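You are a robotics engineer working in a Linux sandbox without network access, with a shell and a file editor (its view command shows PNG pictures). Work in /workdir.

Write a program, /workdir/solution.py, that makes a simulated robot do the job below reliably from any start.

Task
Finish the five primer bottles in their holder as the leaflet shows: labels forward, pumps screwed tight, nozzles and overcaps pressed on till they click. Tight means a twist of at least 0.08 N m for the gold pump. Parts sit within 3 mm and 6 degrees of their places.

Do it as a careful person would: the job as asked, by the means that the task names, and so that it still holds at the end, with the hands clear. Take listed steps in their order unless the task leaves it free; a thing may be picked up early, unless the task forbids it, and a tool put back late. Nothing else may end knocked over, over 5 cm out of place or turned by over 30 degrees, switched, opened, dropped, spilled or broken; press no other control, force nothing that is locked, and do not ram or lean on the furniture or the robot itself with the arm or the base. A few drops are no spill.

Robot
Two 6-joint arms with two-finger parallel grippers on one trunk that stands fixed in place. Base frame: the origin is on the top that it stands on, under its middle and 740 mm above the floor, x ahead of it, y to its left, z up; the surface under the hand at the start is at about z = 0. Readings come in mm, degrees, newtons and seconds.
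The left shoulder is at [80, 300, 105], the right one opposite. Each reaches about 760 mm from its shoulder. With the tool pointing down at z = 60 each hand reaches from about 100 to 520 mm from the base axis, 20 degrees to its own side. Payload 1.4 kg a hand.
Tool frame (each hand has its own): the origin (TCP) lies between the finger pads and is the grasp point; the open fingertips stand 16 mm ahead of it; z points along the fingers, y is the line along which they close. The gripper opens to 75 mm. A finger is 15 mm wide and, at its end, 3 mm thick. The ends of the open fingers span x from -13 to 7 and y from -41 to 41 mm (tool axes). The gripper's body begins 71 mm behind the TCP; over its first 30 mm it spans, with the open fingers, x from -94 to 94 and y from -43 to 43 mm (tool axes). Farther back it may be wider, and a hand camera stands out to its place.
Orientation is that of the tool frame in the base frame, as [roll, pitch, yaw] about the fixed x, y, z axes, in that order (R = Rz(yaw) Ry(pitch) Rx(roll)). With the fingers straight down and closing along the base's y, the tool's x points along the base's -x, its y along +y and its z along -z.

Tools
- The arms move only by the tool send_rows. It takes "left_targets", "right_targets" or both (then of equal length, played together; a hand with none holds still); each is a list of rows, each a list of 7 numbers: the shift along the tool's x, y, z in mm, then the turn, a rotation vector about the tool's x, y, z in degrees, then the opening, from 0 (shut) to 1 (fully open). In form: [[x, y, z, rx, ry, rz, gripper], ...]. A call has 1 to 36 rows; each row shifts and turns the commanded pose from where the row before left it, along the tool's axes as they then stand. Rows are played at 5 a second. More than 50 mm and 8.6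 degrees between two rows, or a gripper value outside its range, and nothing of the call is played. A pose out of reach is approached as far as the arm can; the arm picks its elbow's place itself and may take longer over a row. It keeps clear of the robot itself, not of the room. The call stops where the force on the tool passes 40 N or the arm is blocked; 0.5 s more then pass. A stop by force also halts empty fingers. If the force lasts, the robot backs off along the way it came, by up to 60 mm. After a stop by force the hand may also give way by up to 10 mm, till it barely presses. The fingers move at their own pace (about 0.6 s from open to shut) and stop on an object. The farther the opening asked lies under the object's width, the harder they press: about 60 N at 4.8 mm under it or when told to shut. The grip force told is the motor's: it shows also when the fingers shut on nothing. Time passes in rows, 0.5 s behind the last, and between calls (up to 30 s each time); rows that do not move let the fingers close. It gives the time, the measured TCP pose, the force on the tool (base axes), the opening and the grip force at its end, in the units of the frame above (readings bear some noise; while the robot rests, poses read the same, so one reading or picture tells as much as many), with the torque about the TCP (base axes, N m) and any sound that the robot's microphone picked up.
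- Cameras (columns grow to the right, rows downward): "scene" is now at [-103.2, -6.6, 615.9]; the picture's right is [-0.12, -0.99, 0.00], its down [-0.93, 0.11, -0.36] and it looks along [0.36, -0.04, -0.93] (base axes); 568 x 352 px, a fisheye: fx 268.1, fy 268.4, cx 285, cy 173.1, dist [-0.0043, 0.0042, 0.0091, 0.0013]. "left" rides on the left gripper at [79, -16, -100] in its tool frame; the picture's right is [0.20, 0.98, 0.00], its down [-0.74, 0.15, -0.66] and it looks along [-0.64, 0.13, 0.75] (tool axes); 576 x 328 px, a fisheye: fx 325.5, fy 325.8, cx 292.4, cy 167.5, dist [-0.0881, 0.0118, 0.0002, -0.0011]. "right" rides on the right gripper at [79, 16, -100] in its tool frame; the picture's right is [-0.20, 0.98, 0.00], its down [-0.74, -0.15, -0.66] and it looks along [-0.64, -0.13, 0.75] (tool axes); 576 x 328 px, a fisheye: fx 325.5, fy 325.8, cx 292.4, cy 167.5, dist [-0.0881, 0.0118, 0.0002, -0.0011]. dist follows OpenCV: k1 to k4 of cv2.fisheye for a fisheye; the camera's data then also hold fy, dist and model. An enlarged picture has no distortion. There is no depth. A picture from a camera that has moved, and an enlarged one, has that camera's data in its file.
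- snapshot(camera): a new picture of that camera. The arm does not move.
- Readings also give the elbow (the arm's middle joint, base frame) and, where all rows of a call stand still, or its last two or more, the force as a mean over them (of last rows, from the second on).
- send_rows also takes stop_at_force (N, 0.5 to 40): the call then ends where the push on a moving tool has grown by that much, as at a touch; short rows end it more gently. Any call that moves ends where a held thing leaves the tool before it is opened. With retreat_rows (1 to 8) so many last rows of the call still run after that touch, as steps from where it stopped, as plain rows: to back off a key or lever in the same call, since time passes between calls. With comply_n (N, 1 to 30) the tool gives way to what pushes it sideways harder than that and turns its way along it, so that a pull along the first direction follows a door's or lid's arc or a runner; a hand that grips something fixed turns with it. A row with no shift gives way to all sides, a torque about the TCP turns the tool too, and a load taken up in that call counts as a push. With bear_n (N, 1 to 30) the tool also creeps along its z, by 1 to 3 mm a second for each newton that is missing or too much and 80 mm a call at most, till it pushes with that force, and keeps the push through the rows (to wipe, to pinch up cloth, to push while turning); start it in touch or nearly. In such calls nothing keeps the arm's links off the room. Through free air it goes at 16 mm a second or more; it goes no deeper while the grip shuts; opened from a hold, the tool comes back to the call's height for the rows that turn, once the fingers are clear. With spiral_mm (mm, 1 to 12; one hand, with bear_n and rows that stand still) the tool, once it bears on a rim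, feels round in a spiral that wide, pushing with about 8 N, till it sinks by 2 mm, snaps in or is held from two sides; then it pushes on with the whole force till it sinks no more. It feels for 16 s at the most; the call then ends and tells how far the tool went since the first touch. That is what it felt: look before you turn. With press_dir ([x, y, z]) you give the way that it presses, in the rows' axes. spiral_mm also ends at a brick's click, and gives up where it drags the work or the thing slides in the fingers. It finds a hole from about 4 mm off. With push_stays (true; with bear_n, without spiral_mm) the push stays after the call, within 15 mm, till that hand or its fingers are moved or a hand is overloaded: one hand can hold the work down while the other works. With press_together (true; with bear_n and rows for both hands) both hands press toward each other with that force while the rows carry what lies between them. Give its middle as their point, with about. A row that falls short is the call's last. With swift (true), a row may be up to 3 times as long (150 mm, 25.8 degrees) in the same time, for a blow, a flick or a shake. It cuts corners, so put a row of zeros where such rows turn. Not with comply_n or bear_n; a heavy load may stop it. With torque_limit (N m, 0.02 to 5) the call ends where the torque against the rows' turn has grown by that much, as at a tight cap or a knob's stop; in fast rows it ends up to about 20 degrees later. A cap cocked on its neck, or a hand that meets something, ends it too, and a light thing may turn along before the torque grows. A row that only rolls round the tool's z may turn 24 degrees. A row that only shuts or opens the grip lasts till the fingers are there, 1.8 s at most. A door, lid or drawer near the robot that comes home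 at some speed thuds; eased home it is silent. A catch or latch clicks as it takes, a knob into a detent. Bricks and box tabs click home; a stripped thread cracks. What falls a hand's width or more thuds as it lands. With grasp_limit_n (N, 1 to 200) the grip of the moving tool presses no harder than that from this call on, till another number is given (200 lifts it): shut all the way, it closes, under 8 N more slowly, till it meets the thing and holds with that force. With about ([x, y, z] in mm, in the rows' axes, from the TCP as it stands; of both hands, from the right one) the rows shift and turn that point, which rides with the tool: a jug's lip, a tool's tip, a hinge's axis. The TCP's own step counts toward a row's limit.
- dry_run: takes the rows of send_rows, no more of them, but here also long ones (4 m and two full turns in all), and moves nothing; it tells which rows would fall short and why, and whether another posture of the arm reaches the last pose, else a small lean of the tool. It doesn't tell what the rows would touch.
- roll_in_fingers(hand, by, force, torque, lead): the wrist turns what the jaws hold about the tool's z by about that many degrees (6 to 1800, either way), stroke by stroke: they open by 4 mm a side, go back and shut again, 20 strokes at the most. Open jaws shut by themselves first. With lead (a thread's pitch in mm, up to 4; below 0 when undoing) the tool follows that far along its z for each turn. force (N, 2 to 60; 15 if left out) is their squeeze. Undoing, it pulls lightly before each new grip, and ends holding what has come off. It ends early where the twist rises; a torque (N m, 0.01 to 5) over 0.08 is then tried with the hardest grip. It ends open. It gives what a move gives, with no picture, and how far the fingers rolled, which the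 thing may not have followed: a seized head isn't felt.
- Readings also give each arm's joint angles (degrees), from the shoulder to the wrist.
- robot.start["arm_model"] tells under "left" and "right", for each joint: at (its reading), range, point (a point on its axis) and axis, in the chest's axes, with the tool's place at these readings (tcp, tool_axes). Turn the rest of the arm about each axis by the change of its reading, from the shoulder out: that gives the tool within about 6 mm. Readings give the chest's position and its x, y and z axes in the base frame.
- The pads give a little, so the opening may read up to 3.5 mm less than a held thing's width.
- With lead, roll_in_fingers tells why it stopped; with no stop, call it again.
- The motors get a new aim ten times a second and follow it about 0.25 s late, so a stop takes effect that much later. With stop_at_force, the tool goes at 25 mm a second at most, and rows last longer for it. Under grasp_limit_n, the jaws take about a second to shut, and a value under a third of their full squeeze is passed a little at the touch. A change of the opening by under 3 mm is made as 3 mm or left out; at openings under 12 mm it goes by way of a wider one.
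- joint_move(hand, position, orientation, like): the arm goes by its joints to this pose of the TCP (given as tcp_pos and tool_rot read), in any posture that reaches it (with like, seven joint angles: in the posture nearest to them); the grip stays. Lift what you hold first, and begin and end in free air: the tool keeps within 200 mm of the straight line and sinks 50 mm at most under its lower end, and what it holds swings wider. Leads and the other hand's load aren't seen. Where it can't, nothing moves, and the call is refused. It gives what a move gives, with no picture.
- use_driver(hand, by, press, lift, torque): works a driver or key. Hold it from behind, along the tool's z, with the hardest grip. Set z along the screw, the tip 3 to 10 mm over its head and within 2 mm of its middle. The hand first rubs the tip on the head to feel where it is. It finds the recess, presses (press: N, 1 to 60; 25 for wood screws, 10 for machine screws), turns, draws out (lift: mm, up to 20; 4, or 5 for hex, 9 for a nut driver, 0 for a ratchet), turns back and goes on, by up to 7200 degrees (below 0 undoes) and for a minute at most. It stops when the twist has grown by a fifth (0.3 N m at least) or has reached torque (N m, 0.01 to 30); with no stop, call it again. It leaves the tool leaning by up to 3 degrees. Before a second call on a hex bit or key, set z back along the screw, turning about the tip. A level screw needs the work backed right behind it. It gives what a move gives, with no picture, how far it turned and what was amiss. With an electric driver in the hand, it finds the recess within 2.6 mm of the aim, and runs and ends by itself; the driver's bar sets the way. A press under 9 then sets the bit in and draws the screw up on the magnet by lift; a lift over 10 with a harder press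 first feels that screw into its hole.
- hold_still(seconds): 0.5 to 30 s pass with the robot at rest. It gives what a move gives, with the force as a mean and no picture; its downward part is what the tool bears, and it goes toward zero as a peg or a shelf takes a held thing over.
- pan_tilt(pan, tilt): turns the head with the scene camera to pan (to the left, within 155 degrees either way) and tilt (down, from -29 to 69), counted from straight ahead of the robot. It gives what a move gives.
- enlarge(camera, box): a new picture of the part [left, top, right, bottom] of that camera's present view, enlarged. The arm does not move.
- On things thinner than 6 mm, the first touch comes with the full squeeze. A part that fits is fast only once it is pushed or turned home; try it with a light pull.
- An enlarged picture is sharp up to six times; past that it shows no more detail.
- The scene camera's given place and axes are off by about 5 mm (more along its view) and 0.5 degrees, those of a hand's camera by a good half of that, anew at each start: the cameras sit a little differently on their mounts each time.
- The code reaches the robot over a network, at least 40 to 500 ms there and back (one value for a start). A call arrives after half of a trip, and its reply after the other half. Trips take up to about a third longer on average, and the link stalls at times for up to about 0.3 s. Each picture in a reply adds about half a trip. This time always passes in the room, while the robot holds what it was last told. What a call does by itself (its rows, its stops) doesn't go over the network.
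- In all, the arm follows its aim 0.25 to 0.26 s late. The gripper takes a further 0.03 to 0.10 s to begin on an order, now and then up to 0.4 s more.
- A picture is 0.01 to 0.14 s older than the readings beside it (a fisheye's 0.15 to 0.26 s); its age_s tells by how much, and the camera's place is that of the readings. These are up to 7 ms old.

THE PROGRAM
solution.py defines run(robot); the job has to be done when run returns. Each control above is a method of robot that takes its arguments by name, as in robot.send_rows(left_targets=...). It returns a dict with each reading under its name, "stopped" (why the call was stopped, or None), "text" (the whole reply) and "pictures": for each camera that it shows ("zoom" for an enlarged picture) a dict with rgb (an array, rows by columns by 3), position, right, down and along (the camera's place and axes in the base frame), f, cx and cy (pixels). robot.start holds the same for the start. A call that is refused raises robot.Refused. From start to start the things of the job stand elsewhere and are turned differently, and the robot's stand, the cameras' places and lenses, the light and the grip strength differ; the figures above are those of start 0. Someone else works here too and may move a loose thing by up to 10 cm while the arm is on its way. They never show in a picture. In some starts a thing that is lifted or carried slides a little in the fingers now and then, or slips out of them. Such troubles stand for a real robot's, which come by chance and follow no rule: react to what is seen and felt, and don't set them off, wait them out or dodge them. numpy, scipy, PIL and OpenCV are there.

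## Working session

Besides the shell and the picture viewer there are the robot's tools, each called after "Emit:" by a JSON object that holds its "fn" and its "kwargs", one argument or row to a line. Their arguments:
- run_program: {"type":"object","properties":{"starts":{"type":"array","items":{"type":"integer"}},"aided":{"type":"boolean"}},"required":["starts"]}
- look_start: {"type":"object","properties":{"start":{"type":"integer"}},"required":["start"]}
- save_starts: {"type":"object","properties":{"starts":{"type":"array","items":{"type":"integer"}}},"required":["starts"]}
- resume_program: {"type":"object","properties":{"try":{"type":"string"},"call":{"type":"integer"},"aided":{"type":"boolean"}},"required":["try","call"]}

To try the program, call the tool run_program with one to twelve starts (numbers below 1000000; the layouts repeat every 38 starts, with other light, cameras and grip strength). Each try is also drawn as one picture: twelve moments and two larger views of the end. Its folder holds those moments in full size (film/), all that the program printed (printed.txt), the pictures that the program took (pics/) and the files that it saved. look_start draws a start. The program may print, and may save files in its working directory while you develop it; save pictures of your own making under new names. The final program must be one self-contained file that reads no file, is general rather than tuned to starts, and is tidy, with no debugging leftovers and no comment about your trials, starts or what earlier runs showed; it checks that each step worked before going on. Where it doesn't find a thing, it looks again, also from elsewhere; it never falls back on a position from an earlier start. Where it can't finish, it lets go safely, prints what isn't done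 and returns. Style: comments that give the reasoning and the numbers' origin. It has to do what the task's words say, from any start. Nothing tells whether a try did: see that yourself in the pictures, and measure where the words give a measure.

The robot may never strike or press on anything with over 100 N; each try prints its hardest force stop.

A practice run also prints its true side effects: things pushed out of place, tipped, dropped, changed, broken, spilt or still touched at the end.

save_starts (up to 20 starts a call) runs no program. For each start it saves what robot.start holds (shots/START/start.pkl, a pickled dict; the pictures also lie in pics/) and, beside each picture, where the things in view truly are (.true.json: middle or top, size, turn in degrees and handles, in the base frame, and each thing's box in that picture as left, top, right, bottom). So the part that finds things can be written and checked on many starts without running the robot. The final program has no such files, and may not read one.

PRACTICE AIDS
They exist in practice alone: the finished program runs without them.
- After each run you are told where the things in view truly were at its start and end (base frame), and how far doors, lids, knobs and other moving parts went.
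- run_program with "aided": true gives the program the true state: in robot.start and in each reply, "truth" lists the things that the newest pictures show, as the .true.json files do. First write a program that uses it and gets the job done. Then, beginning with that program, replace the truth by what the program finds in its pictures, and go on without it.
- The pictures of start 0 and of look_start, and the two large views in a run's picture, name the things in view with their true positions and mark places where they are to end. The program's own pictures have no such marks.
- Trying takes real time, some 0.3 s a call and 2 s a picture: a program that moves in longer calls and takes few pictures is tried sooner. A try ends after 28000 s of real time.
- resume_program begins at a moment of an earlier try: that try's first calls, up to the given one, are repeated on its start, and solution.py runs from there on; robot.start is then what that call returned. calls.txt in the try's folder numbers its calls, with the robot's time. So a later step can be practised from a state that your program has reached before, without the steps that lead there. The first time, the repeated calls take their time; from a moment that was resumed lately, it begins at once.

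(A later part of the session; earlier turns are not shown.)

View /workdir/pics/m0.png

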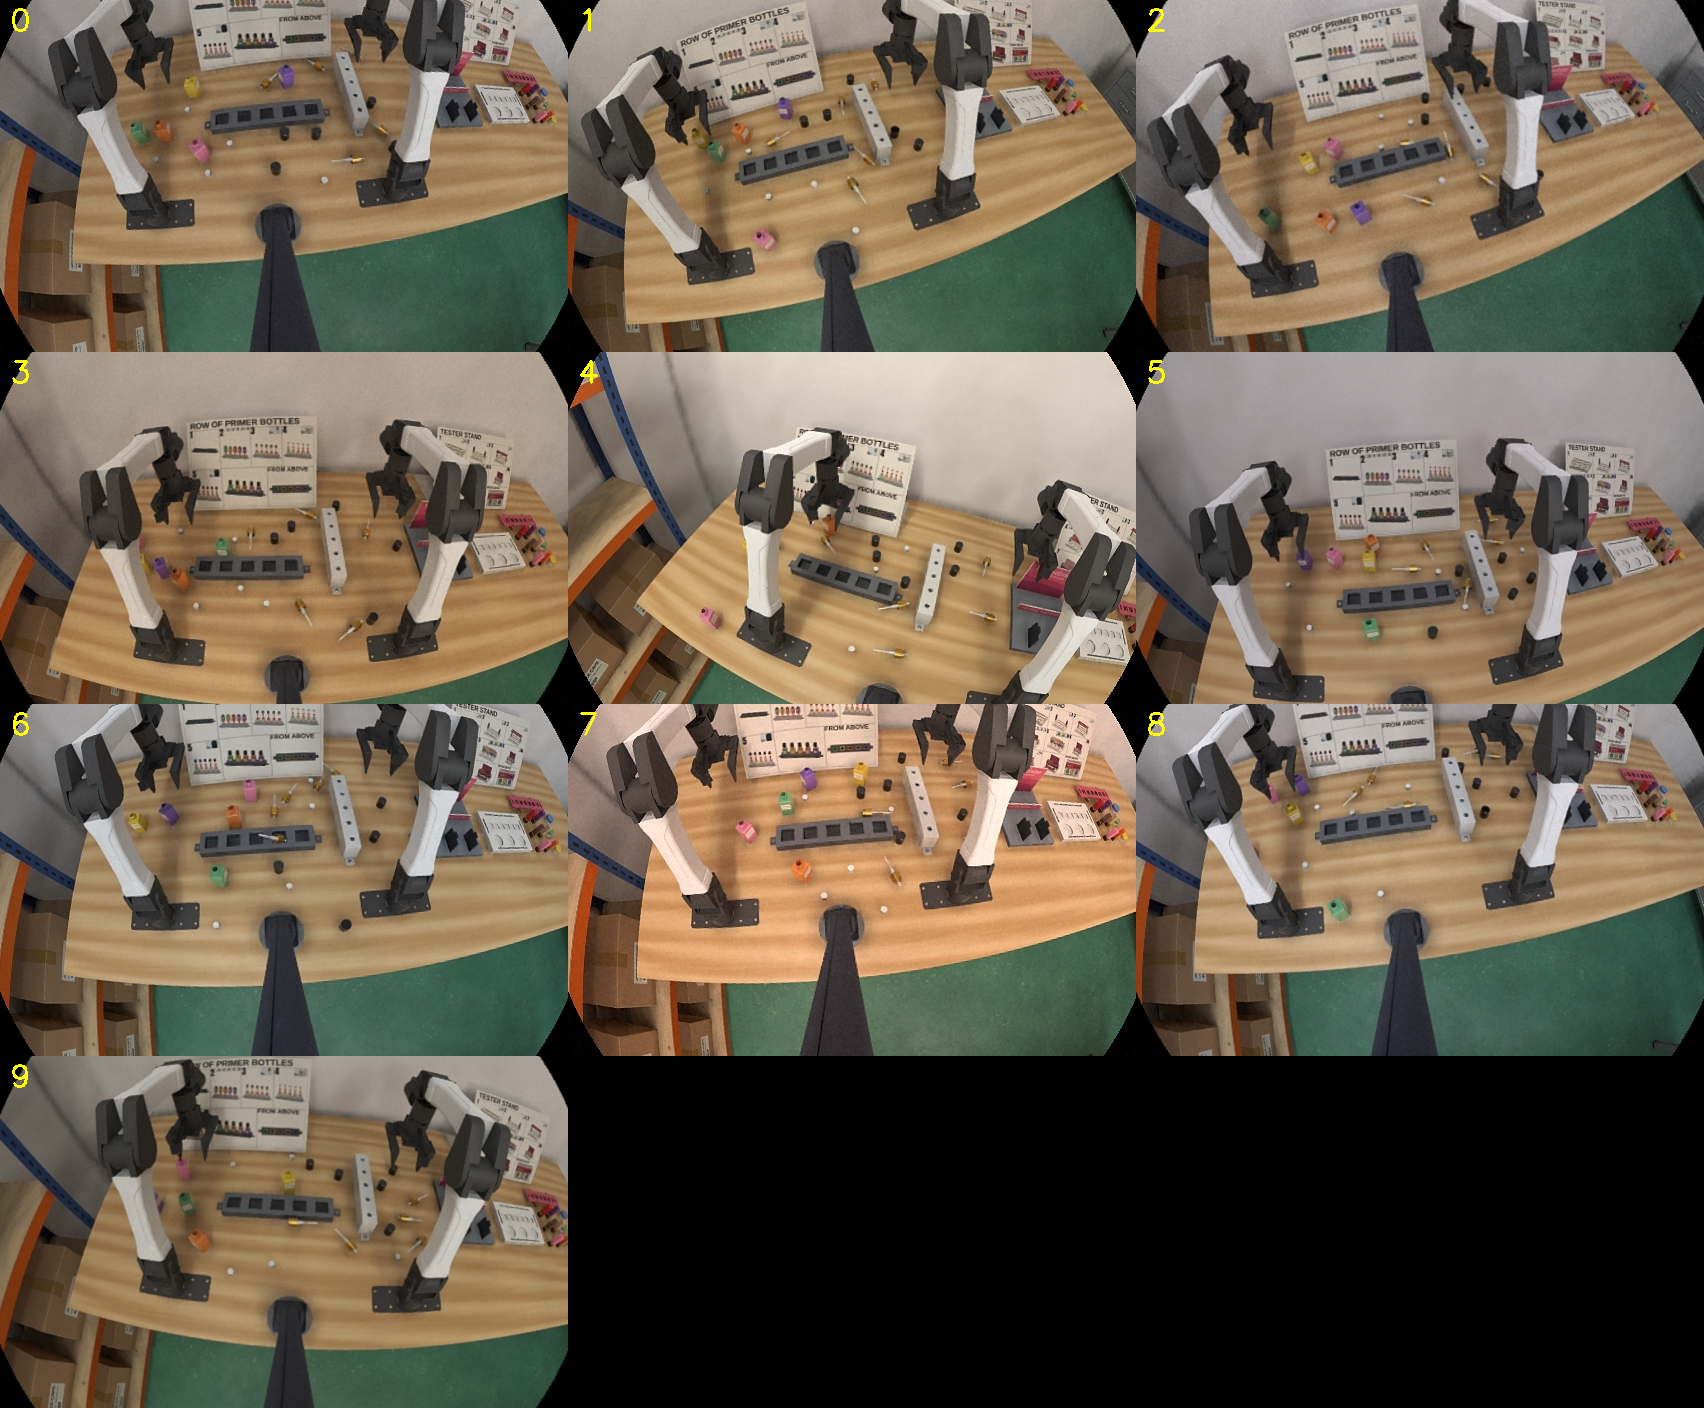

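View /workdir/pics/m1.png

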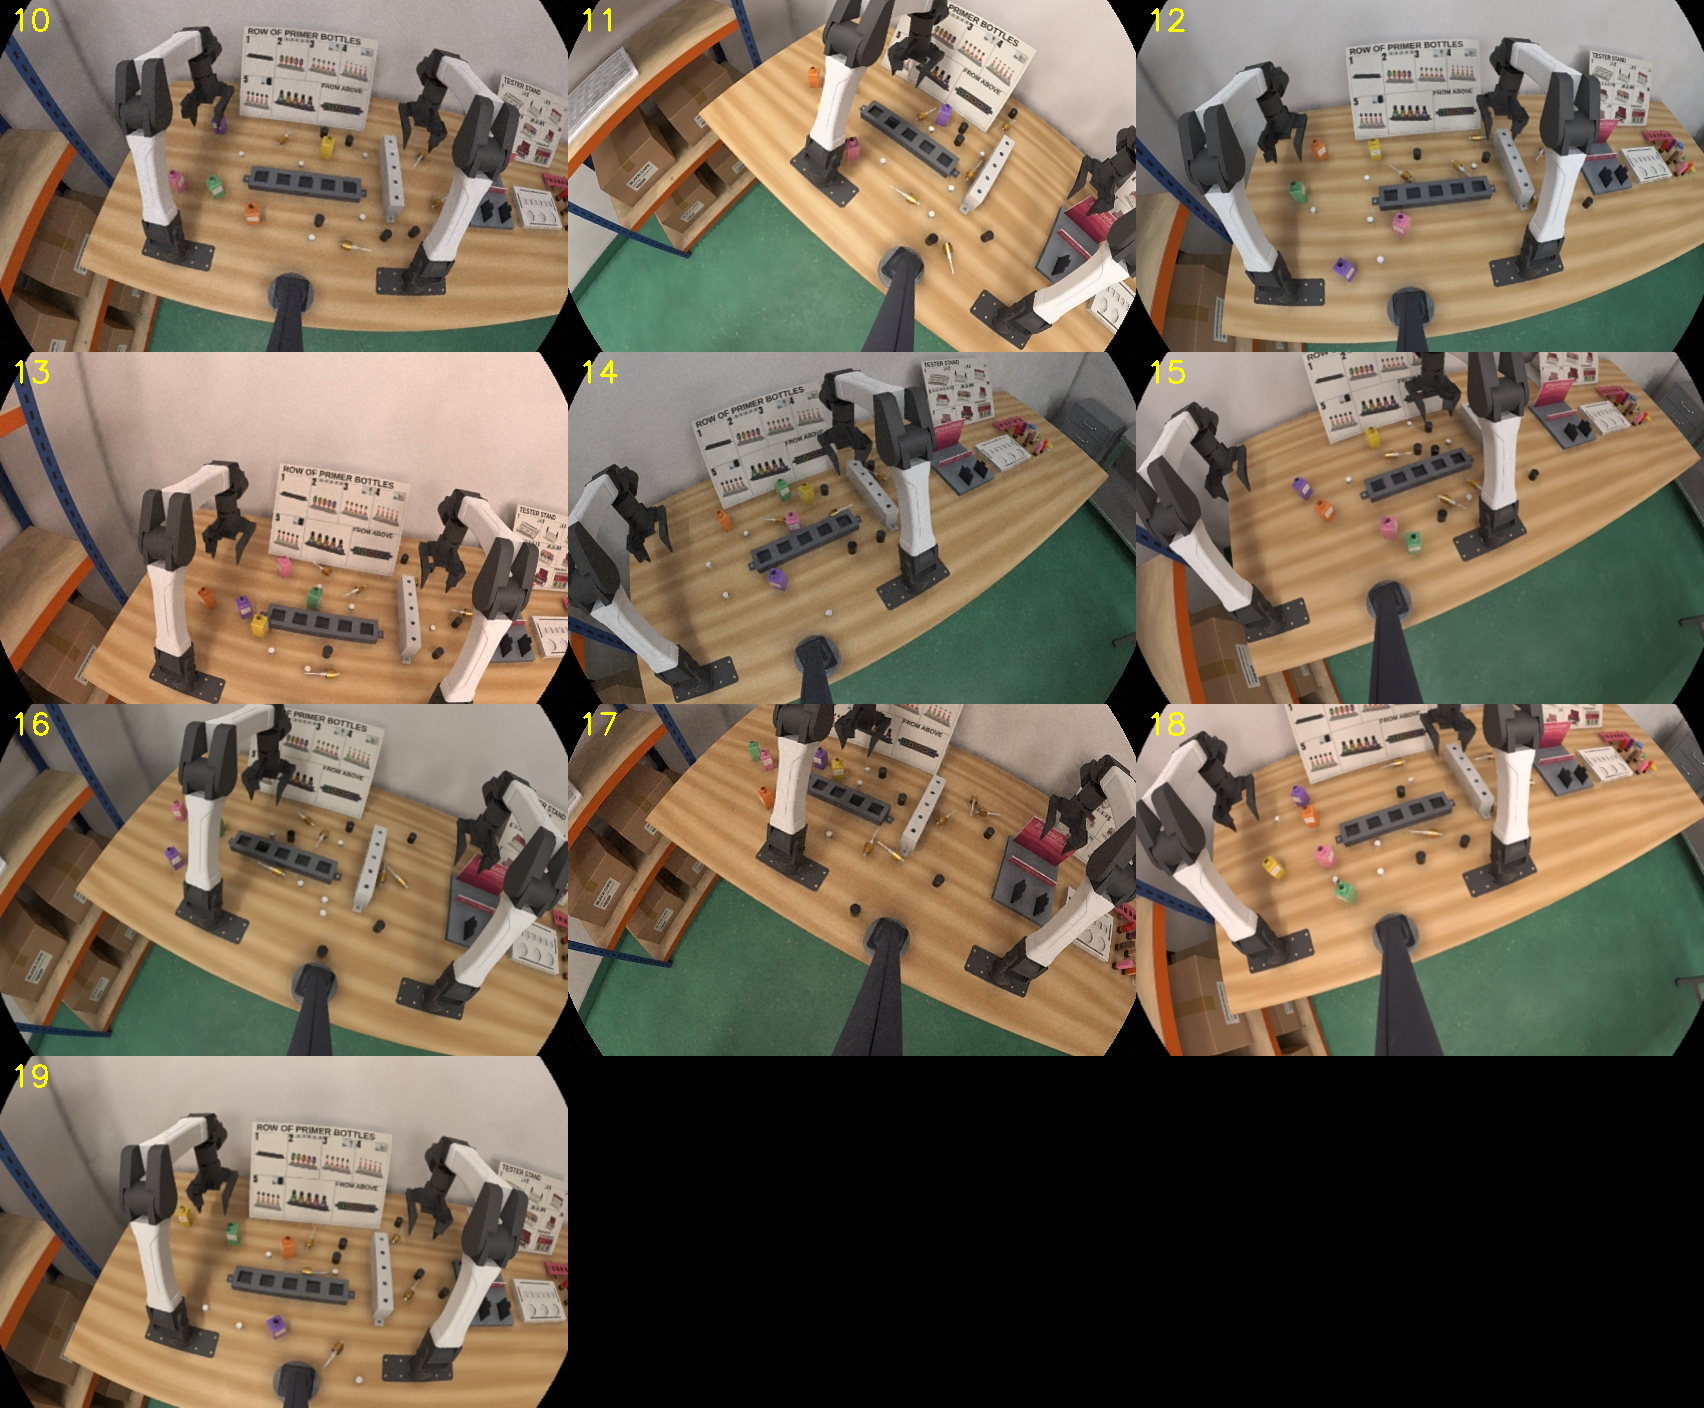

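```bash
cd /workdir; cat > solution.py <<'E'
import numpy as np, cv2, time, os
def run(robot):
    print(os.getcwd(), os.path.exists('/workdir/shots'), [m for m in dir(robot) if not m.startswith('_')])
    def go(rows,**k):
        t=time.time()
        r=robot.send_rows(left_targets=rows,**k)
        print(rows[0],len(rows),'|',r['clock'],r['left_tcp_pos'],r['left_tool_rot'],r['left_ft_force'],r['left_gripper_width'],r['stopped'],list(r['pictures']),'%.2f'%(time.time()-t))
        return r
    r=go([[0,0,0,0,0,0,1]]); print(r['text'])
    for i in range(2): go([[0,0,0,0,0,0,1]]*2)
    go([[10,0,0,0,0,0,1]]*5)
    go([[0,0,0,0,0,0,1]]*2)
    for i in range(6): go([[-1,0,0,0,0,0,1]])
    for i in range(6): go([[0,1,0,0,0,0,1]])
    for i in range(6): go([[0,-1,0,0,0,0,1]])
    for i in range(5): go([[0,0,-2,0,0,0,1]])
    t=time.time(); r=robot.hold_still(seconds=10); print(r['left_tcp_pos'],time.time()-t)
    t=time.time(); r=robot.dry_run(left_targets=[[0,0,-100,0,0,0,1]]); print(r['text'],r.keys(),time.time()-t)
    t=time.time(); r=robot.snapshot(camera='left'); print(r['text'],r.keys(),time.time()-t)
    t=time.time(); r=robot.enlarge(camera='left',box=[100,50,300,250]); print(r['text'],r['pictures']['zoom']['rgb'].shape,time.time()-t)
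    t=time.time(); r=robot.enlarge(camera='left',box=[0,0,576,328]); print(r['text'],r['pictures']['zoom']['rgb'].shape,time.time()-t)
    t=time.time(); r=robot.enlarge(camera='scene',box=[200,100,300,200]); print(r['text'],r['pictures']['zoom']['rgb'].shape,time.time()-t)
E
```

```text
(no output)
```

Emit:
{"fn": "run_program", "kwargs": {
  "starts": [0]
}}

```text
start 0: the program ran to its end; ended at 46 s after 34 calls; force stops 0; side effects: none; picture: runs/004_start0/film.png
truly, at the start (base frame, mm): green primer bottle middle [292.0, 362.0, 38.0], turned 12.0 degrees; yellow primer bottle middle [423.0, 209.0, 38.0], turned 169.0 degrees; orange primer bottle middle [285.0, 285.0, 38.0], turned 2.0 degrees; pink primer bottle middle [209.0, 177.0, 38.0], turned -145.0 degrees; purple primer bottle middle [417.0, -66.0, 38.0], turned 22.0 degrees; gold pump middle [429.0, -19.0, 13.0], turned 13.0 degrees; white nozzle middle [213.0, 310.0, 7.0], turned -11.0 degrees; round overcap middle [145.0, -9.0, 15.0], turned -153.0 degrees; gold pump middle [483.0, -159.0, 12.0], turned 132.0 degrees; round overcap middle [172.0, -327.0, 15.0], turned -60.0 degrees; gold pump middle [150.0, -191.0, 12.0], turned 175.0 degrees; round overcap middle [317.0, -298.0, 15.0], turned -124.0 degrees; gold pump middle [529.0, -294.0, 12.0], turned -41.0 degrees; round overcap middle [238.0, -41.0, 15.0], turned -56.0 degrees; gold pump middle [240.0, -294.0, 12.0], turned -46.0 degrees; white nozzle middle [359.0, 227.0, 7.0], turned -113.0 degrees
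truly, at the end (base frame, mm): green primer bottle middle [292.0, 362.0, 38.0], turned 12.0 degrees; yellow primer bottle middle [423.0, 209.0, 38.0], turned 169.0 degrees; orange primer bottle middle [285.0, 285.0, 38.0], turned 2.0 degrees; pink primer bottle middle [209.0, 177.0, 38.0], turned -145.0 degrees; purple primer bottle middle [417.0, -66.0, 38.0], turned 22.0 degrees; gold pump middle [429.0, -19.0, 13.0], turned 13.0 degrees; white nozzle middle [213.0, 310.0, 7.0], turned -11.0 degrees; round overcap middle [145.0, -9.0, 15.0], turned -153.0 degrees; gold pump middle [483.0, -159.0, 12.0], turned 132.0 degrees; white nozzle middle [230.0, 103.0, 7.0], turned -93.0 degrees; round overcap middle [172.0, -327.0, 15.0], turned -60.0 degrees; gold pump middle [150.0, -191.0, 12.0], turned 175.0 degrees; round overcap middle [317.0, -298.0, 15.0], turned -124.0 degrees; gold pump middle [529.0, -294.0, 12.0], turned -41.0 degrees; white nozzle middle [155.0, 161.0, 7.0], turned 89.0 degrees; round overcap middle [238.0, -41.0, 15.0], turned -56.0 degrees
5.0 None [] 0.83
[0, 1, 0, 0, 0, 0, 1] 1 | 15.4 [353.7, 297.6, 111.0] [-179.8, -1.3, -180.0] [-2.0, -0.6, -0.7] 75.0 None [] 0.89
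[0, 1, 0, 0, 0, 0, 1] 1 | 16.5 [353.8, 297.6, 111.0] [-179.8, -1.2, 180.0] [-2.3, 0.1, -0.5] 75.0 None [] 0.88
[0, 1, 0, 0, 0, 0, 1] 1 | 17.6 [354.0, 299.8, 111.1] [-179.8, -1.2, 180.0] [-0.5, 0.0, 0.7] 75.0 None [] 1.22
[0, 1, 0, 0, 0, 0, 1] 1 | 18.7 [353.9, 299.8, 111.1] [-179.8, -1.2, 180.0] [-1.3, 0.2, -0.4] 75.0 None [] 0.93
[0, 1, 0, 0, 0, 0, 1] 1 | 19.8 [353.8, 300.8, 111.2] [-179.8, -1.2, 180.0] [-0.6, -0.3, -0.7] 75.0 None [] 0.89
[0, -1, 0, 0, 0, 0, 1] 1 | 20.9 [353.8, 300.8, 111.2] [-179.8, -1.2, 180.0] [-1.2, -0.8, -0.1] 75.0 None [] 0.89
[0, -1, 0, 0, 0, 0, 1] 1 | 21.9 [354.0, 300.5, 111.1] [-179.8, -1.2, 180.0] [0.7, 0.2, 1.2] 75.0 None [] 0.90
[0, -1, 0, 0, 0, 0, 1] 1 | 23.0 [353.8, 299.2, 111.1] [-179.8, -1.1, 179.8] [2.8, 0.7, 1.0] 75.0 None [] 1.19
[0, -1, 0, 0, 0, 0, 1] 1 | 24.1 [353.4, 299.2, 111.1] [-179.8, -1.2, 179.9] [0.2, -0.2, -0.1] 75.0 None [] 0.75
[0, -1, 0, 0, 0, 0, 1] 1 | 25.2 [353.5, 298.3, 111.1] [-179.8, -1.2, 179.9] [0.8, 1.0, 0.1] 75.0 None [] 0.79
[0, -1, 0, 0, 0, 0, 1] 1 | 26.3 [353.5, 297.1, 111.3] [-179.8, -1.3, 179.9] [-2.4, 1.3, -0.7] 75.0 None [] 0.95
[0, 0, -2, 0, 0, 0, 1] 1 | 27.4 [353.3, 297.2, 111.8] [-179.8, -1.4, 179.9] [-1.1, 0.1, -1.6] 75.0 None [] 0.73
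[0, 0, -2, 0, 0, 0, 1] 1 | 28.4 [353.6, 297.9, 113.7] [-179.8, -1.3, -180.0] [-2.4, -0.3, -2.9] 75.0 None [] 1.45
[0, 0, -2, 0, 0, 0, 1] 1 | 29.5 [353.7, 297.4, 116.1] [-179.8, -1.3, -180.0] [-1.5, -0.1, -0.6] 75.0 None [] 0.65
[0, 0, -2, 0, 0, 0, 1] 1 | 30.6 [354.9, 297.8, 118.6] [-179.8, -1.1, 180.0] [-1.8, -0.4, -1.1] 75.0 None [] 1.00
[0, 0, -2, 0, 0, 0, 1] 1 | 31.7 [353.7, 297.3, 119.7] [-179.8, -1.3, 180.0] [-0.8, 0.3, -0.9] 75.0 None [] 1.03
[353.9, 297.2, 119.9] 6.775145769119263
left hand would fall short: row 1 (row 1: joint 4 at its end (1 is at the shoulder); short by 57.0 mm and 0.0 degrees; no clear posture reaches the last pose from here; it does with the tool turned by [0.0, -15.0, 0.0] degrees about the base axes) dict_keys(['stopped', 'text', 'left hand would fall short', 'pictures']) 0.7075536251068115
taken dict_keys(['stopped', 'text', 'taken', 'pictures']) 1.3006982803344727
2.27 times; it has an f, cx and cy of its own (576, 576, 3) 1.3183507919311523
0.41 times; it has an f, cx and cy of its own (576, 576, 3) 1.3543813228607178
5.37 times; it has an f, cx and cy of its own (568, 568, 3) 1.3016202449798584
```

```bash
cd /workdir; d=$(ls -d runs/* | tail -1); cat $d/printed.txt
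```

```text
/workdir/runs/004_start0 True ['Refused', 'start']
[0, 0, 0, 0, 0, 0, 1] 1 | 0.9 [397.8, 296.2, 109.9] [-179.8, -1.3, 179.9] [1.3, 0.3, -0.2] 75.0 None [] 0.94
clock: 0.9
left_tcp_pos: [397.8, 296.2, 109.9]
left_tool_rot: [-179.8, -1.3, 179.9]
left_ft_force: [1.3, 0.3, -0.2]
left_mean force: [0.02, -0.21, 0.05]
left_wrist_torque: [-0.02, -0.01, 0.01]
left_gripper_width: 75.0
left_finger_force: 0.1
left_joint angles: [0.5, 25.8, 0.0, 76.5, 78.9, 89.7, 0.4]
left_elbow: [194.9, 299.0, 343.1]
right_tcp_pos: [398.1, -296.1, 117.9]
right_tool_rot: [179.7, -1.8, 180.0]
right_ft_force: [0.2, -0.8, 0.9]
right_mean force: [0.22, 0.03, 0.16]
right_wrist_torque: [0.02, 0.01, 0.01]
right_gripper_width: 75.0
right_finger_force: 0.1
right_joint angles: [0.4, 26.6, 0.0, 73.7, 81.6, 89.7, 0.4]
right_elbow: [198.0, -298.9, 341.0]
left joints allow a turn about the tool's z of: [120.0, -120.0]
chest position: [0.1, 0.1, 105.0]
chest axes: [[1.0, 0.0, 0.0], [0.0, 1.0, 0.0], [0.0, 0.0, 1.0]]
head pan, tilt: [-6.7, 68.8]
[0, 0, 0, 0, 0, 0, 1] 2 | 2.2 [397.8, 296.2, 109.9] [-179.8, -1.3, 179.9] [0.1, 0.9, -0.3] 75.0 None [] 1.17
[0, 0, 0, 0, 0, 0, 1] 2 | 3.5 [397.8, 296.2, 109.9] [-179.8, -1.3, 179.9] [-0.9, -0.2, -0.5] 75.0 None [] 1.03
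[10, 0, 0, 0, 0, 0, 1] 5 | 5.4 [347.3, 295.6, 111.5] [-179.8, -1.6, 179.8] [6.5, -0.1, 1.5] 75.0 None [] 1.29
[0, 0, 0, 0, 0, 0, 1] 2 | 6.7 [347.1, 296.6, 111.4] [-179.8, -1.8, 179.9] [1.0, 0.4, 0.8] 75.0 None [] 1.28
[-1, 0, 0, 0, 0, 0, 1] 1 | 7.8 [347.0, 296.3, 111.4] [-179.8, -1.8, 179.9] [1.1, 0.3, -0.7] 75.0 None [] 0.90
[-1, 0, 0, 0, 0, 0, 1] 1 | 8.9 [348.1, 296.5, 111.1] [-179.8, -1.6, 179.9] [-1.3, -0.6, 0.0] 75.0 None [] 0.87
[-1, 0, 0, 0, 0, 0, 1] 1 | 10.0 [349.5, 295.9, 111.3] [-179.8, -1.3, 179.8] [-0.3, -0.3, 1.3] 75.0 None [] 0.97
[-1, 0, 0, 0, 0, 0, 1] 1 | 11.1 [350.1, 296.3, 111.1] [-179.8, -1.5, 179.9] [-1.4, -0.8, 0.1] 75.0 None [] 1.03
[-1, 0, 0, 0, 0, 0, 1] 1 | 12.1 [351.0, 296.7, 110.5] [-179.8, -1.5, 179.9] [-2.3, 0.5, -0.4] 75.0 None [] 1.45
[-1, 0, 0, 0, 0, 0, 1] 1 | 13.3 [352.3, 296.7, 110.6] [-179.8, -1.4, -180.0] [-0.9, 0.1, -0.7] 75.0 None [] 1.02
[0, 1, 0, 0, 0, 0, 1] 1 | 14.3 [352.5, 296.8, 111.0] [-179.8, -1.3, -180.0] [-0.3, -0.2, -0.3] 75.0 None [] 0.83
[0, 1, 0, 0, 0, 0, 1] 1 | 15.4 [353.7, 297.6, 111.0] [-179.8, -1.3, -180.0] [-2.0, -0.6, -0.7] 75.0 None [] 0.89
[0, 1, 0, 0, 0, 0, 1] 1 | 16.5 [353.8, 297.6, 111.0] [-179.8, -1.2, 180.0] [-2.3, 0.1, -0.5] 75.0 None [] 0.88
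[0, 1, 0, 0, 0, 0, 1] 1 | 17.6 [354.0, 299.8, 111.1] [-179.8, -1.2, 180.0] [-0.5, 0.0, 0.7] 75.0 None [] 1.22
[0, 1, 0, 0, 0, 0, 1] 1 | 18.7 [353.9, 299.8, 111.1] [-179.8, -1.2, 180.0] [-1.3, 0.2, -0.4] 75.0 None [] 0.93
[0, 1, 0, 0, 0, 0, 1] 1 | 19.8 [353.8, 300.8, 111.2] [-179.8, -1.2, 180.0] [-0.6, -0.3, -0.7] 75.0 None [] 0.89
[0, -1, 0, 0, 0, 0, 1] 1 | 20.9 [353.8, 300.8, 111.2] [-179.8, -1.2, 180.0] [-1.2, -0.8, -0.1] 75.0 None [] 0.89
[0, -1, 0, 0, 0, 0, 1] 1 | 21.9 [354.0, 300.5, 111.1] [-179.8, -1.2, 180.0] [0.7, 0.2, 1.2] 75.0 None [] 0.90
[0, -1, 0, 0, 0, 0, 1] 1 | 23.0 [353.8, 299.2, 111.1] [-179.8, -1.1, 179.8] [2.8, 0.7, 1.0] 75.0 None [] 1.19
[0, -1, 0, 0, 0, 0, 1] 1 | 24.1 [353.4, 299.2, 111.1] [-179.8, -1.2, 179.9] [0.2, -0.2, -0.1] 75.0 None [] 0.75
[0, -1, 0, 0, 0, 0, 1] 1 | 25.2 [353.5, 298.3, 111.1] [-179.8, -1.2, 179.9] [0.8, 1.0, 0.1] 75.0 None [] 0.79
[0, -1, 0, 0, 0, 0, 1] 1 | 26.3 [353.5, 297.1, 111.3] [-179.8, -1.3, 179.9] [-2.4, 1.3, -0.7] 75.0 None [] 0.95
[0, 0, -2, 0, 0, 0, 1] 1 | 27.4 [353.3, 297.2, 111.8] [-179.8, -1.4, 179.9] [-1.1, 0.1, -1.6] 75.0 None [] 0.73
[0, 0, -2, 0, 0, 0, 1] 1 | 28.4 [353.6, 297.9, 113.7] [-179.8, -1.3, -180.0] [-2.4, -0.3, -2.9] 75.0 None [] 1.45
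[0, 0, -2, 0, 0, 0, 1] 1 | 29.5 [353.7, 297.4, 116.1] [-179.8, -1.3, -180.0] [-1.5, -0.1, -0.6] 75.0 None [] 0.65
[0, 0, -2, 0, 0, 0, 1] 1 | 30.6 [354.9, 297.8, 118.6] [-179.8, -1.1, 180.0] [-1.8, -0.4, -1.1] 75.0 None [] 1.00
[0, 0, -2, 0, 0, 0, 1] 1 | 31.7 [353.7, 297.3, 119.7] [-179.8, -1.3, 180.0] [-0.8, 0.3, -0.9] 75.0 None [] 1.03
[353.9, 297.2, 119.9] 6.775145769119263
left hand would fall short: row 1 (row 1: joint 4 at its end (1 is at the shoulder); short by 57.0 mm and 0.0 degrees; no clear posture reaches the last pose from here; it does with the tool turned by [0.0, -15.0, 0.0] degrees about the base axes) dict_keys(['stopped', 'text', 'left hand would fall short', 'pictures']) 0.7075536251068115
taken dict_keys(['stopped', 'text', 'taken', 'pictures']) 1.3006982803344727
2.27 times; it has an f, cx and cy of its own (576, 576, 3) 1.3183507919311523
0.41 times; it has an f, cx and cy of its own (576, 576, 3) 1.3543813228607178
5.37 times; it has an f, cx and cy of its own (568, 568, 3) 1.3016202449798584
```

```bash
cd /workdir; mkdir -p dev; cat > dev/t1.py <<'E'
import numpy as np, json, pickle
def proj(p,X):
    d=np.asarray(X,float)-p['position']; c=np.stack([d@p['right'],d@p['down'],d@p['along']],-1)
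    r=np.hypot(c[...,0],c[...,1]); th=np.arctan2(r,c[...,2]); k=p['dist']
    td=th*(1+k[0]*th**2+k[1]*th**4+k[2]*th**6+k[3]*th**8)
    return np.stack([p['f']*td*c[...,0]/r+p['cx'],p['fy']*td*c[...,1]/r+p['cy']],-1)
for s in range(12):
    d=pickle.load(open('shots/%d/start.pkl'%s,'rb'))
    for cam in ['left','right']:
        t=json.load(open('shots/%d/pics/000_%s.true.json'%(s,cam)))
        out=[]
        for th in t['things']:
            if 'box' in th:
                b=th['box']
                if b[0]>2 and b[1]>2 and b[2]<574 and b[3]<326:
                    u=proj(d['pictures'][cam],th['centre'])
                    out.append('%s(%d,%d):%+.0f,%+.0f'%(th['name'].split()[-1],u[0],u[1],(b[0]+b[2])/2-u[0],(b[1]+b[3])/2-u[1]))
        print(s,cam,' '.join(out))
names=set()
for s in range(20):
    for cam in ['scene','left','right']:
        for th in json.load(open('shots/%d/pics/000_%s.true.json'%(s,cam)))['things']:
            names.add((th['name'],tuple(th['size']),th['tilt']//10*10,th['centre'][2], tuple(k for k in th if k not in('name','centre','size','yaw','tilt','foot_top_z','box'))))
for n in sorted(names): print(n)
E
python3 dev/t1.py
```

```text
0 left bottle(151,95):+4,+2
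0 right pump(467,134):-3,-0 pump(324,197):-2,+1
1 left bottle(318,167):+5,-9 bottle(122,97):+7,-21
1 right pump(496,104):-6,-4 pump(362,194):-2,+1 overcap(543,74):-8,-2
2 left 
2 right nozzle(541,111):-9,+11 overcap(266,197):-13,-2 nozzle(485,65):-6,+8 overcap(443,67):-4,+6 overcap(409,165):-22,+6
3 left bottle(513,125):+8,-16 nozzle(326,125):+11,-9 nozzle(100,50):+6,-1
3 right overcap(442,182):+4,-13 overcap(205,32):-10,-1 pump(528,144):+12,-15 pump(342,100):+4,-13
4 left bottle(292,169):-5,-4 pump(280,73):-10,-5 nozzle(374,166):-10,-3 overcap(108,124):-10,-3 overcap(81,60):-10,-4 nozzle(36,117):-10,-4
4 right 
5 left bottle(119,116):+2,-9 bottle(256,141):-3,-5 nozzle(357,34):-3,-1
5 right pump(286,150):+5,+2 pump(291,230):+14,+5 pump(516,111):-0,-21
6 left 
6 right pump(434,150):-8,-5 nozzle(503,99):-8,-5 overcap(243,20):-10,+10 pump(484,96):-9,-9
7 left 
7 right pump(149,98):-1,+6 pump(198,192):+30,-1 overcap(390,176):-9,-1
8 left bottle(376,193):-20,+7 bottle(236,174):-6,+3 nozzle(184,41):+2,-2 pump(61,60):+3,-10
8 right pump(268,204):-6,-6 overcap(172,45):-10,-2 pump(324,214):-6,-7 nozzle(547,66):-5,-3 overcap(394,140):-7,-10
9 left bottle(370,115):+3,-7 nozzle(158,110):-2,+10 nozzle(20,128):-1,+19
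9 right overcap(507,76):-1,+0 overcap(300,150):-6,-4 overcap(353,58):-3,-2
10 left bottle(263,173):+14,+3 nozzle(3,19):+11,+22 nozzle(155,19):+7,+15 pump(45,113):+18,+14
10 right pump(232,134):+2,-3 overcap(504,125):+6,+6
11 left bottle(98,94):+5,-19 pump(21,184):-9,-34
11 right pump(542,183):+5,+7 overcap(533,214):+5,+9
('gold pump', (25.0, 25.0, 86.0), 80, 12.0, ())
('gold pump', (25.0, 25.0, 86.0), 90, 12.0, ())
('gold pump', (25.0, 25.0, 86.0), 90, 13.0, ())
('gold pump', (25.0, 25.0, 86.0), 110, 21.0, ())
('gold pump', (25.0, 25.0, 86.0), 120, 34.0, ())
('green primer bottle', (34.0, 34.0, 76.0), 0, 38.0, ())
('orange primer bottle', (34.0, 34.0, 76.0), 0, 38.0, ())
('pink primer bottle', (34.0, 34.0, 76.0), 0, 38.0, ())
('purple primer bottle', (34.0, 34.0, 76.0), 0, 38.0, ())
('round overcap', (26.0, 26.0, 30.0), 0, 15.0, ())
('white nozzle', (16.0, 16.0, 14.0), 0, 7.0, ())
('yellow primer bottle', (34.0, 34.0, 76.0), 0, 38.0, ())
```

```bash
cd /workdir; cat > dev/lib0.py <<'E'
import numpy as np, cv2, pickle, time
from scipy.spatial.transform import Rotation as Rot
D=np.radians
def Rx(a): c,s=np.cos(D(a)),np.sin(D(a)); return np.array([[1,0,0],[0,c,-s],[0,s,c]])
def Ry(a): c,s=np.cos(D(a)),np.sin(D(a)); return np.array([[c,0,s],[0,1,0],[-s,0,c]])
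def Rz(a): c,s=np.cos(D(a)),np.sin(D(a)); return np.array([[c,-s,0],[s,c,0],[0,0,1]])
def pose(R=np.eye(3),p=(0,0,0)):
    T=np.eye(4); T[:3,:3]=R; T[:3,3]=p; return T
inv=np.linalg.inv
def rotvec(R): return Rot.from_matrix(R).as_rotvec(degrees=True)
def rotmat(v): return Rot.from_rotvec(v,degrees=True).as_matrix()
LIM=np.array([[-148,173],[-88,118],[2,175],[-88,88],[2,178],[-118,118]],float)
FA=np.hypot(245,60); FO=np.degrees(np.arctan2(60,245))
def fk(s,q):
    A=Rz(-s*q[0]); p=q[1]+q[2]+q[3]
    v=np.array([20,0,105.])+Ry(q[1])[:,2]*264+Ry(q[1]+q[2]-FO)[:,2]*FA+Ry(p)[:,2]*74
    R=A@Ry(p)@Rx(-s*(q[4]-90))@Rz(-s*q[5])
    return pose(R,np.array([60,300*s,0])+A@v+R@[44,0,166.3])
def ik(s,T):
    R=T[:3,:3]; W=T[:3,3]-R@[44,0,166.3]-[60,300*s,0]
    a=np.degrees(np.arctan2(W[1],W[0])); M=Rz(-a)@R
    b=np.degrees(np.arcsin(np.clip(-M[1,2],-1,1))); p=np.degrees(np.arctan2(M[0,2],M[2,2])); c=np.degrees(np.arctan2(M[1,0],M[1,1]))
    if p<-45: p+=360
    r=np.hypot(W[0],W[1])-20-74*np.sin(D(p)); z=W[2]-105-74*np.cos(D(p)); d=np.hypot(r,z)
    ce=(d*d-264**2-FA**2)/(2*264*FA)
    if abs(ce)>1: return None
    e=np.degrees(np.arccos(ce)); q2=np.degrees(np.arctan2(r,z)-np.arctan2(FA*np.sin(D(e)),264+FA*np.cos(D(e))))
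    return np.array([-s*a,q2,e+FO,p-q2-e-FO,90-s*b,-s*c])
def margin(q): return -99 if q is None else min((q-LIM[:,0]).min(),(LIM[:,1]-q).min())
def tool(p,yaw=0,lean=0): # camera side is at -heading; lean>0 points the fingers along the heading
    return pose(Rz(yaw)@Ry(180-lean),p)
def proj(p,X):
    d=np.asarray(X,float)-p['position']; c=np.stack([d@p['right'],d@p['down'],d@p['along']],-1)
    if 'dist' not in p: return c[...,:2]/c[...,2:]*p['f']+[p['cx'],p['cy']]
    r=np.hypot(c[...,0],c[...,1]); th=np.arctan2(r,c[...,2]); k=p['dist']
    td=th*(1+k[0]*th**2+k[1]*th**4+k[2]*th**6+k[3]*th**8)
    return np.stack([p['f']*td*c[...,0]/r+p['cx'],p['fy']*td*c[...,1]/r+p['cy']],-1)
def ray(p,uv):
    uv=np.asarray(uv,float); x=(uv[...,0]-p['cx'])/p['f']; y=(uv[...,1]-p['cy'])/p.get('fy',p['f'])
    if 'dist' in p:
        td=np.hypot(x,y)+1e-12; th=td.copy(); k=p['dist']
        for _ in range(12): th=td/(1+k[0]*th**2+k[1]*th**4+k[2]*th**6+k[3]*th**8)
        c=np.stack([np.sin(th)*x/td,np.sin(th)*y/td,np.cos(th)],-1)
    else:
        c=np.stack([x,y,np.ones_like(x)],-1); c/=np.linalg.norm(c,axis=-1,keepdims=True)
    return c@np.array([p['right'],p['down'],p['along']])
def onz(p,uv,z):
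    d=ray(p,uv); return p['position']+d*((z-p['position'][2])/d[...,2:])
class Rig:
    def __init__(s,robot):
        s.robot=robot; s.r=robot.start; s.log=[]; s.n=0
        s.cmd={h:s.read(h) for h in('left','right')}; s.grip={'left':1.,'right':1.}
    def call(s,name,**k):
        r=getattr(s.robot,name)(**k); s.n+=1
        if 'left_tcp_pos' in r: s.r=r
        s.log.append(dict(n=s.n,name=name,args=k,reply={a:b for a,b in r.items() if a!='pictures'},state={a:b for a,b in s.r.items() if a not in('pictures','text','truth')},cmd={h:T.copy() for h,T in s.cmd.items()},pics={c:{a:b for a,b in p.items() if a!='rgb'} for c,p in r['pictures'].items()}))
        return r
    def save(s): pickle.dump(s.log,open('log.pkl','wb'))
    def read(s,h): return pose(Rot.from_euler('xyz',s.r[h+'_tool_rot'],degrees=True).as_matrix(),s.r[h+'_tcp_pos'])
    def q(s,h): return np.delete(np.array(s.r[h+'_joint angles']),2)
    def play(s,paths,**k):
        n=max(map(len,paths.values())); rows={}
        for h,P in paths.items():
            P=list(P)+[P[-1]]*(n-len(P)); rows[h]=[]
            for T in P:
                d=inv(s.cmd[h])@T; rows[h].append([*map(float,d[:3,3]),*map(float,rotvec(d[:3,:3])),s.grip[h]]); s.cmd[h]=T
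        for i in range(0,n,36):
            r=s.call('send_rows',**{h+'_targets':v[i:i+36] for h,v in rows.items()},**k)
            if r['stopped']:
                print('STOP',r['stopped'])
                for h in paths: s.cmd[h]=s.read(h)
                break
        return r
    def jpath(s,h,q1,q0=None):
        g=1 if h=='left' else -1
        if q0 is None: q0=ik(g,s.cmd[h])
        for n in range(1,200):
            P=[fk(g,q0+(q1-q0)*i/n) for i in range(n+1)]
            if all(np.linalg.norm((inv(a)@b)[:3,3])<48 and np.linalg.norm(rotvec((inv(a)@b)[:3,:3]))<8.4 for a,b in zip(P,P[1:])): return P[1:]
    def line(s,h,T,step=45,T0=None):
        T0=s.cmd[h] if T0 is None else T0; v=rotvec(T0[:3,:3].T@T[:3,:3]); d=T[:3,3]-T0[:3,3]
        n=int(max(np.linalg.norm(d)/step,np.linalg.norm(v)/8.4))+1
        return [pose(T0[:3,:3]@rotmat(v*i/n),T0[:3,3]+d*i/n) for i in range(1,n+1)]
    def snap(s,c): return s.call('snapshot',camera=c)['pictures'][c]
    def zoom(s,c,box): return s.call('enlarge',camera=c,box=[int(round(b)) for b in box])['pictures']['zoom']
E
cat > solution.py <<'E'
import sys; sys.path.insert(0,'/workdir/dev')
from lib0 import *
def run(robot):
    g=Rig(robot)
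    q=np.array([-10,-45,95,40,90,0.])
    t=time.time()
    g.play({h:g.jpath(h,q) for h in('left','right')})
    print(time.time()-t,g.r['clock'],g.q('left'),g.q('right'))
    for pan,tilt in[(0,58)]:
        g.call('pan_tilt',pan=pan,tilt=tilt)
        p=g.snap('scene')
        for x in(170,430):
            for y in(-340,0,340):
                u=proj(p,[x,y,0]); g.zoom('scene',[u[0]-85,u[1]-85,u[0]+85,u[1]+85])
    g.save()
E
python3 -c "
import sys; sys.path.insert(0,'dev')
from lib0 import *
np.set_printoptions(precision=3,suppress=True)
print(fk(1,np.array([0.43, 25.77, 76.54, 78.95, 89.76, 0.39])))
print(fk(-1,np.array([0.4, 26.58, 73.67, 81.61, 89.74, 0.39])))
q=np.array([30,10,100,20,60,-70.]); print(ik(1,fk(1,q)),ik(-1,fk(-1,q)))
"
```

```text
[[ -1.      0.001  -0.022 397.646]
 [  0.001   1.     -0.004 296.47 ]
 [  0.022  -0.004  -1.    109.859]
 [  0.      0.      0.      1.   ]]
[[  -0.999   -0.      -0.032  398.102]
 [  -0.       1.       0.004 -296.585]
 [   0.032    0.004   -0.999  117.802]
 [   0.       0.       0.       1.   ]]
[ 30.  10. 100.  20.  60. -70.] [ 30.  10. 100.  20.  60. -70.]
```

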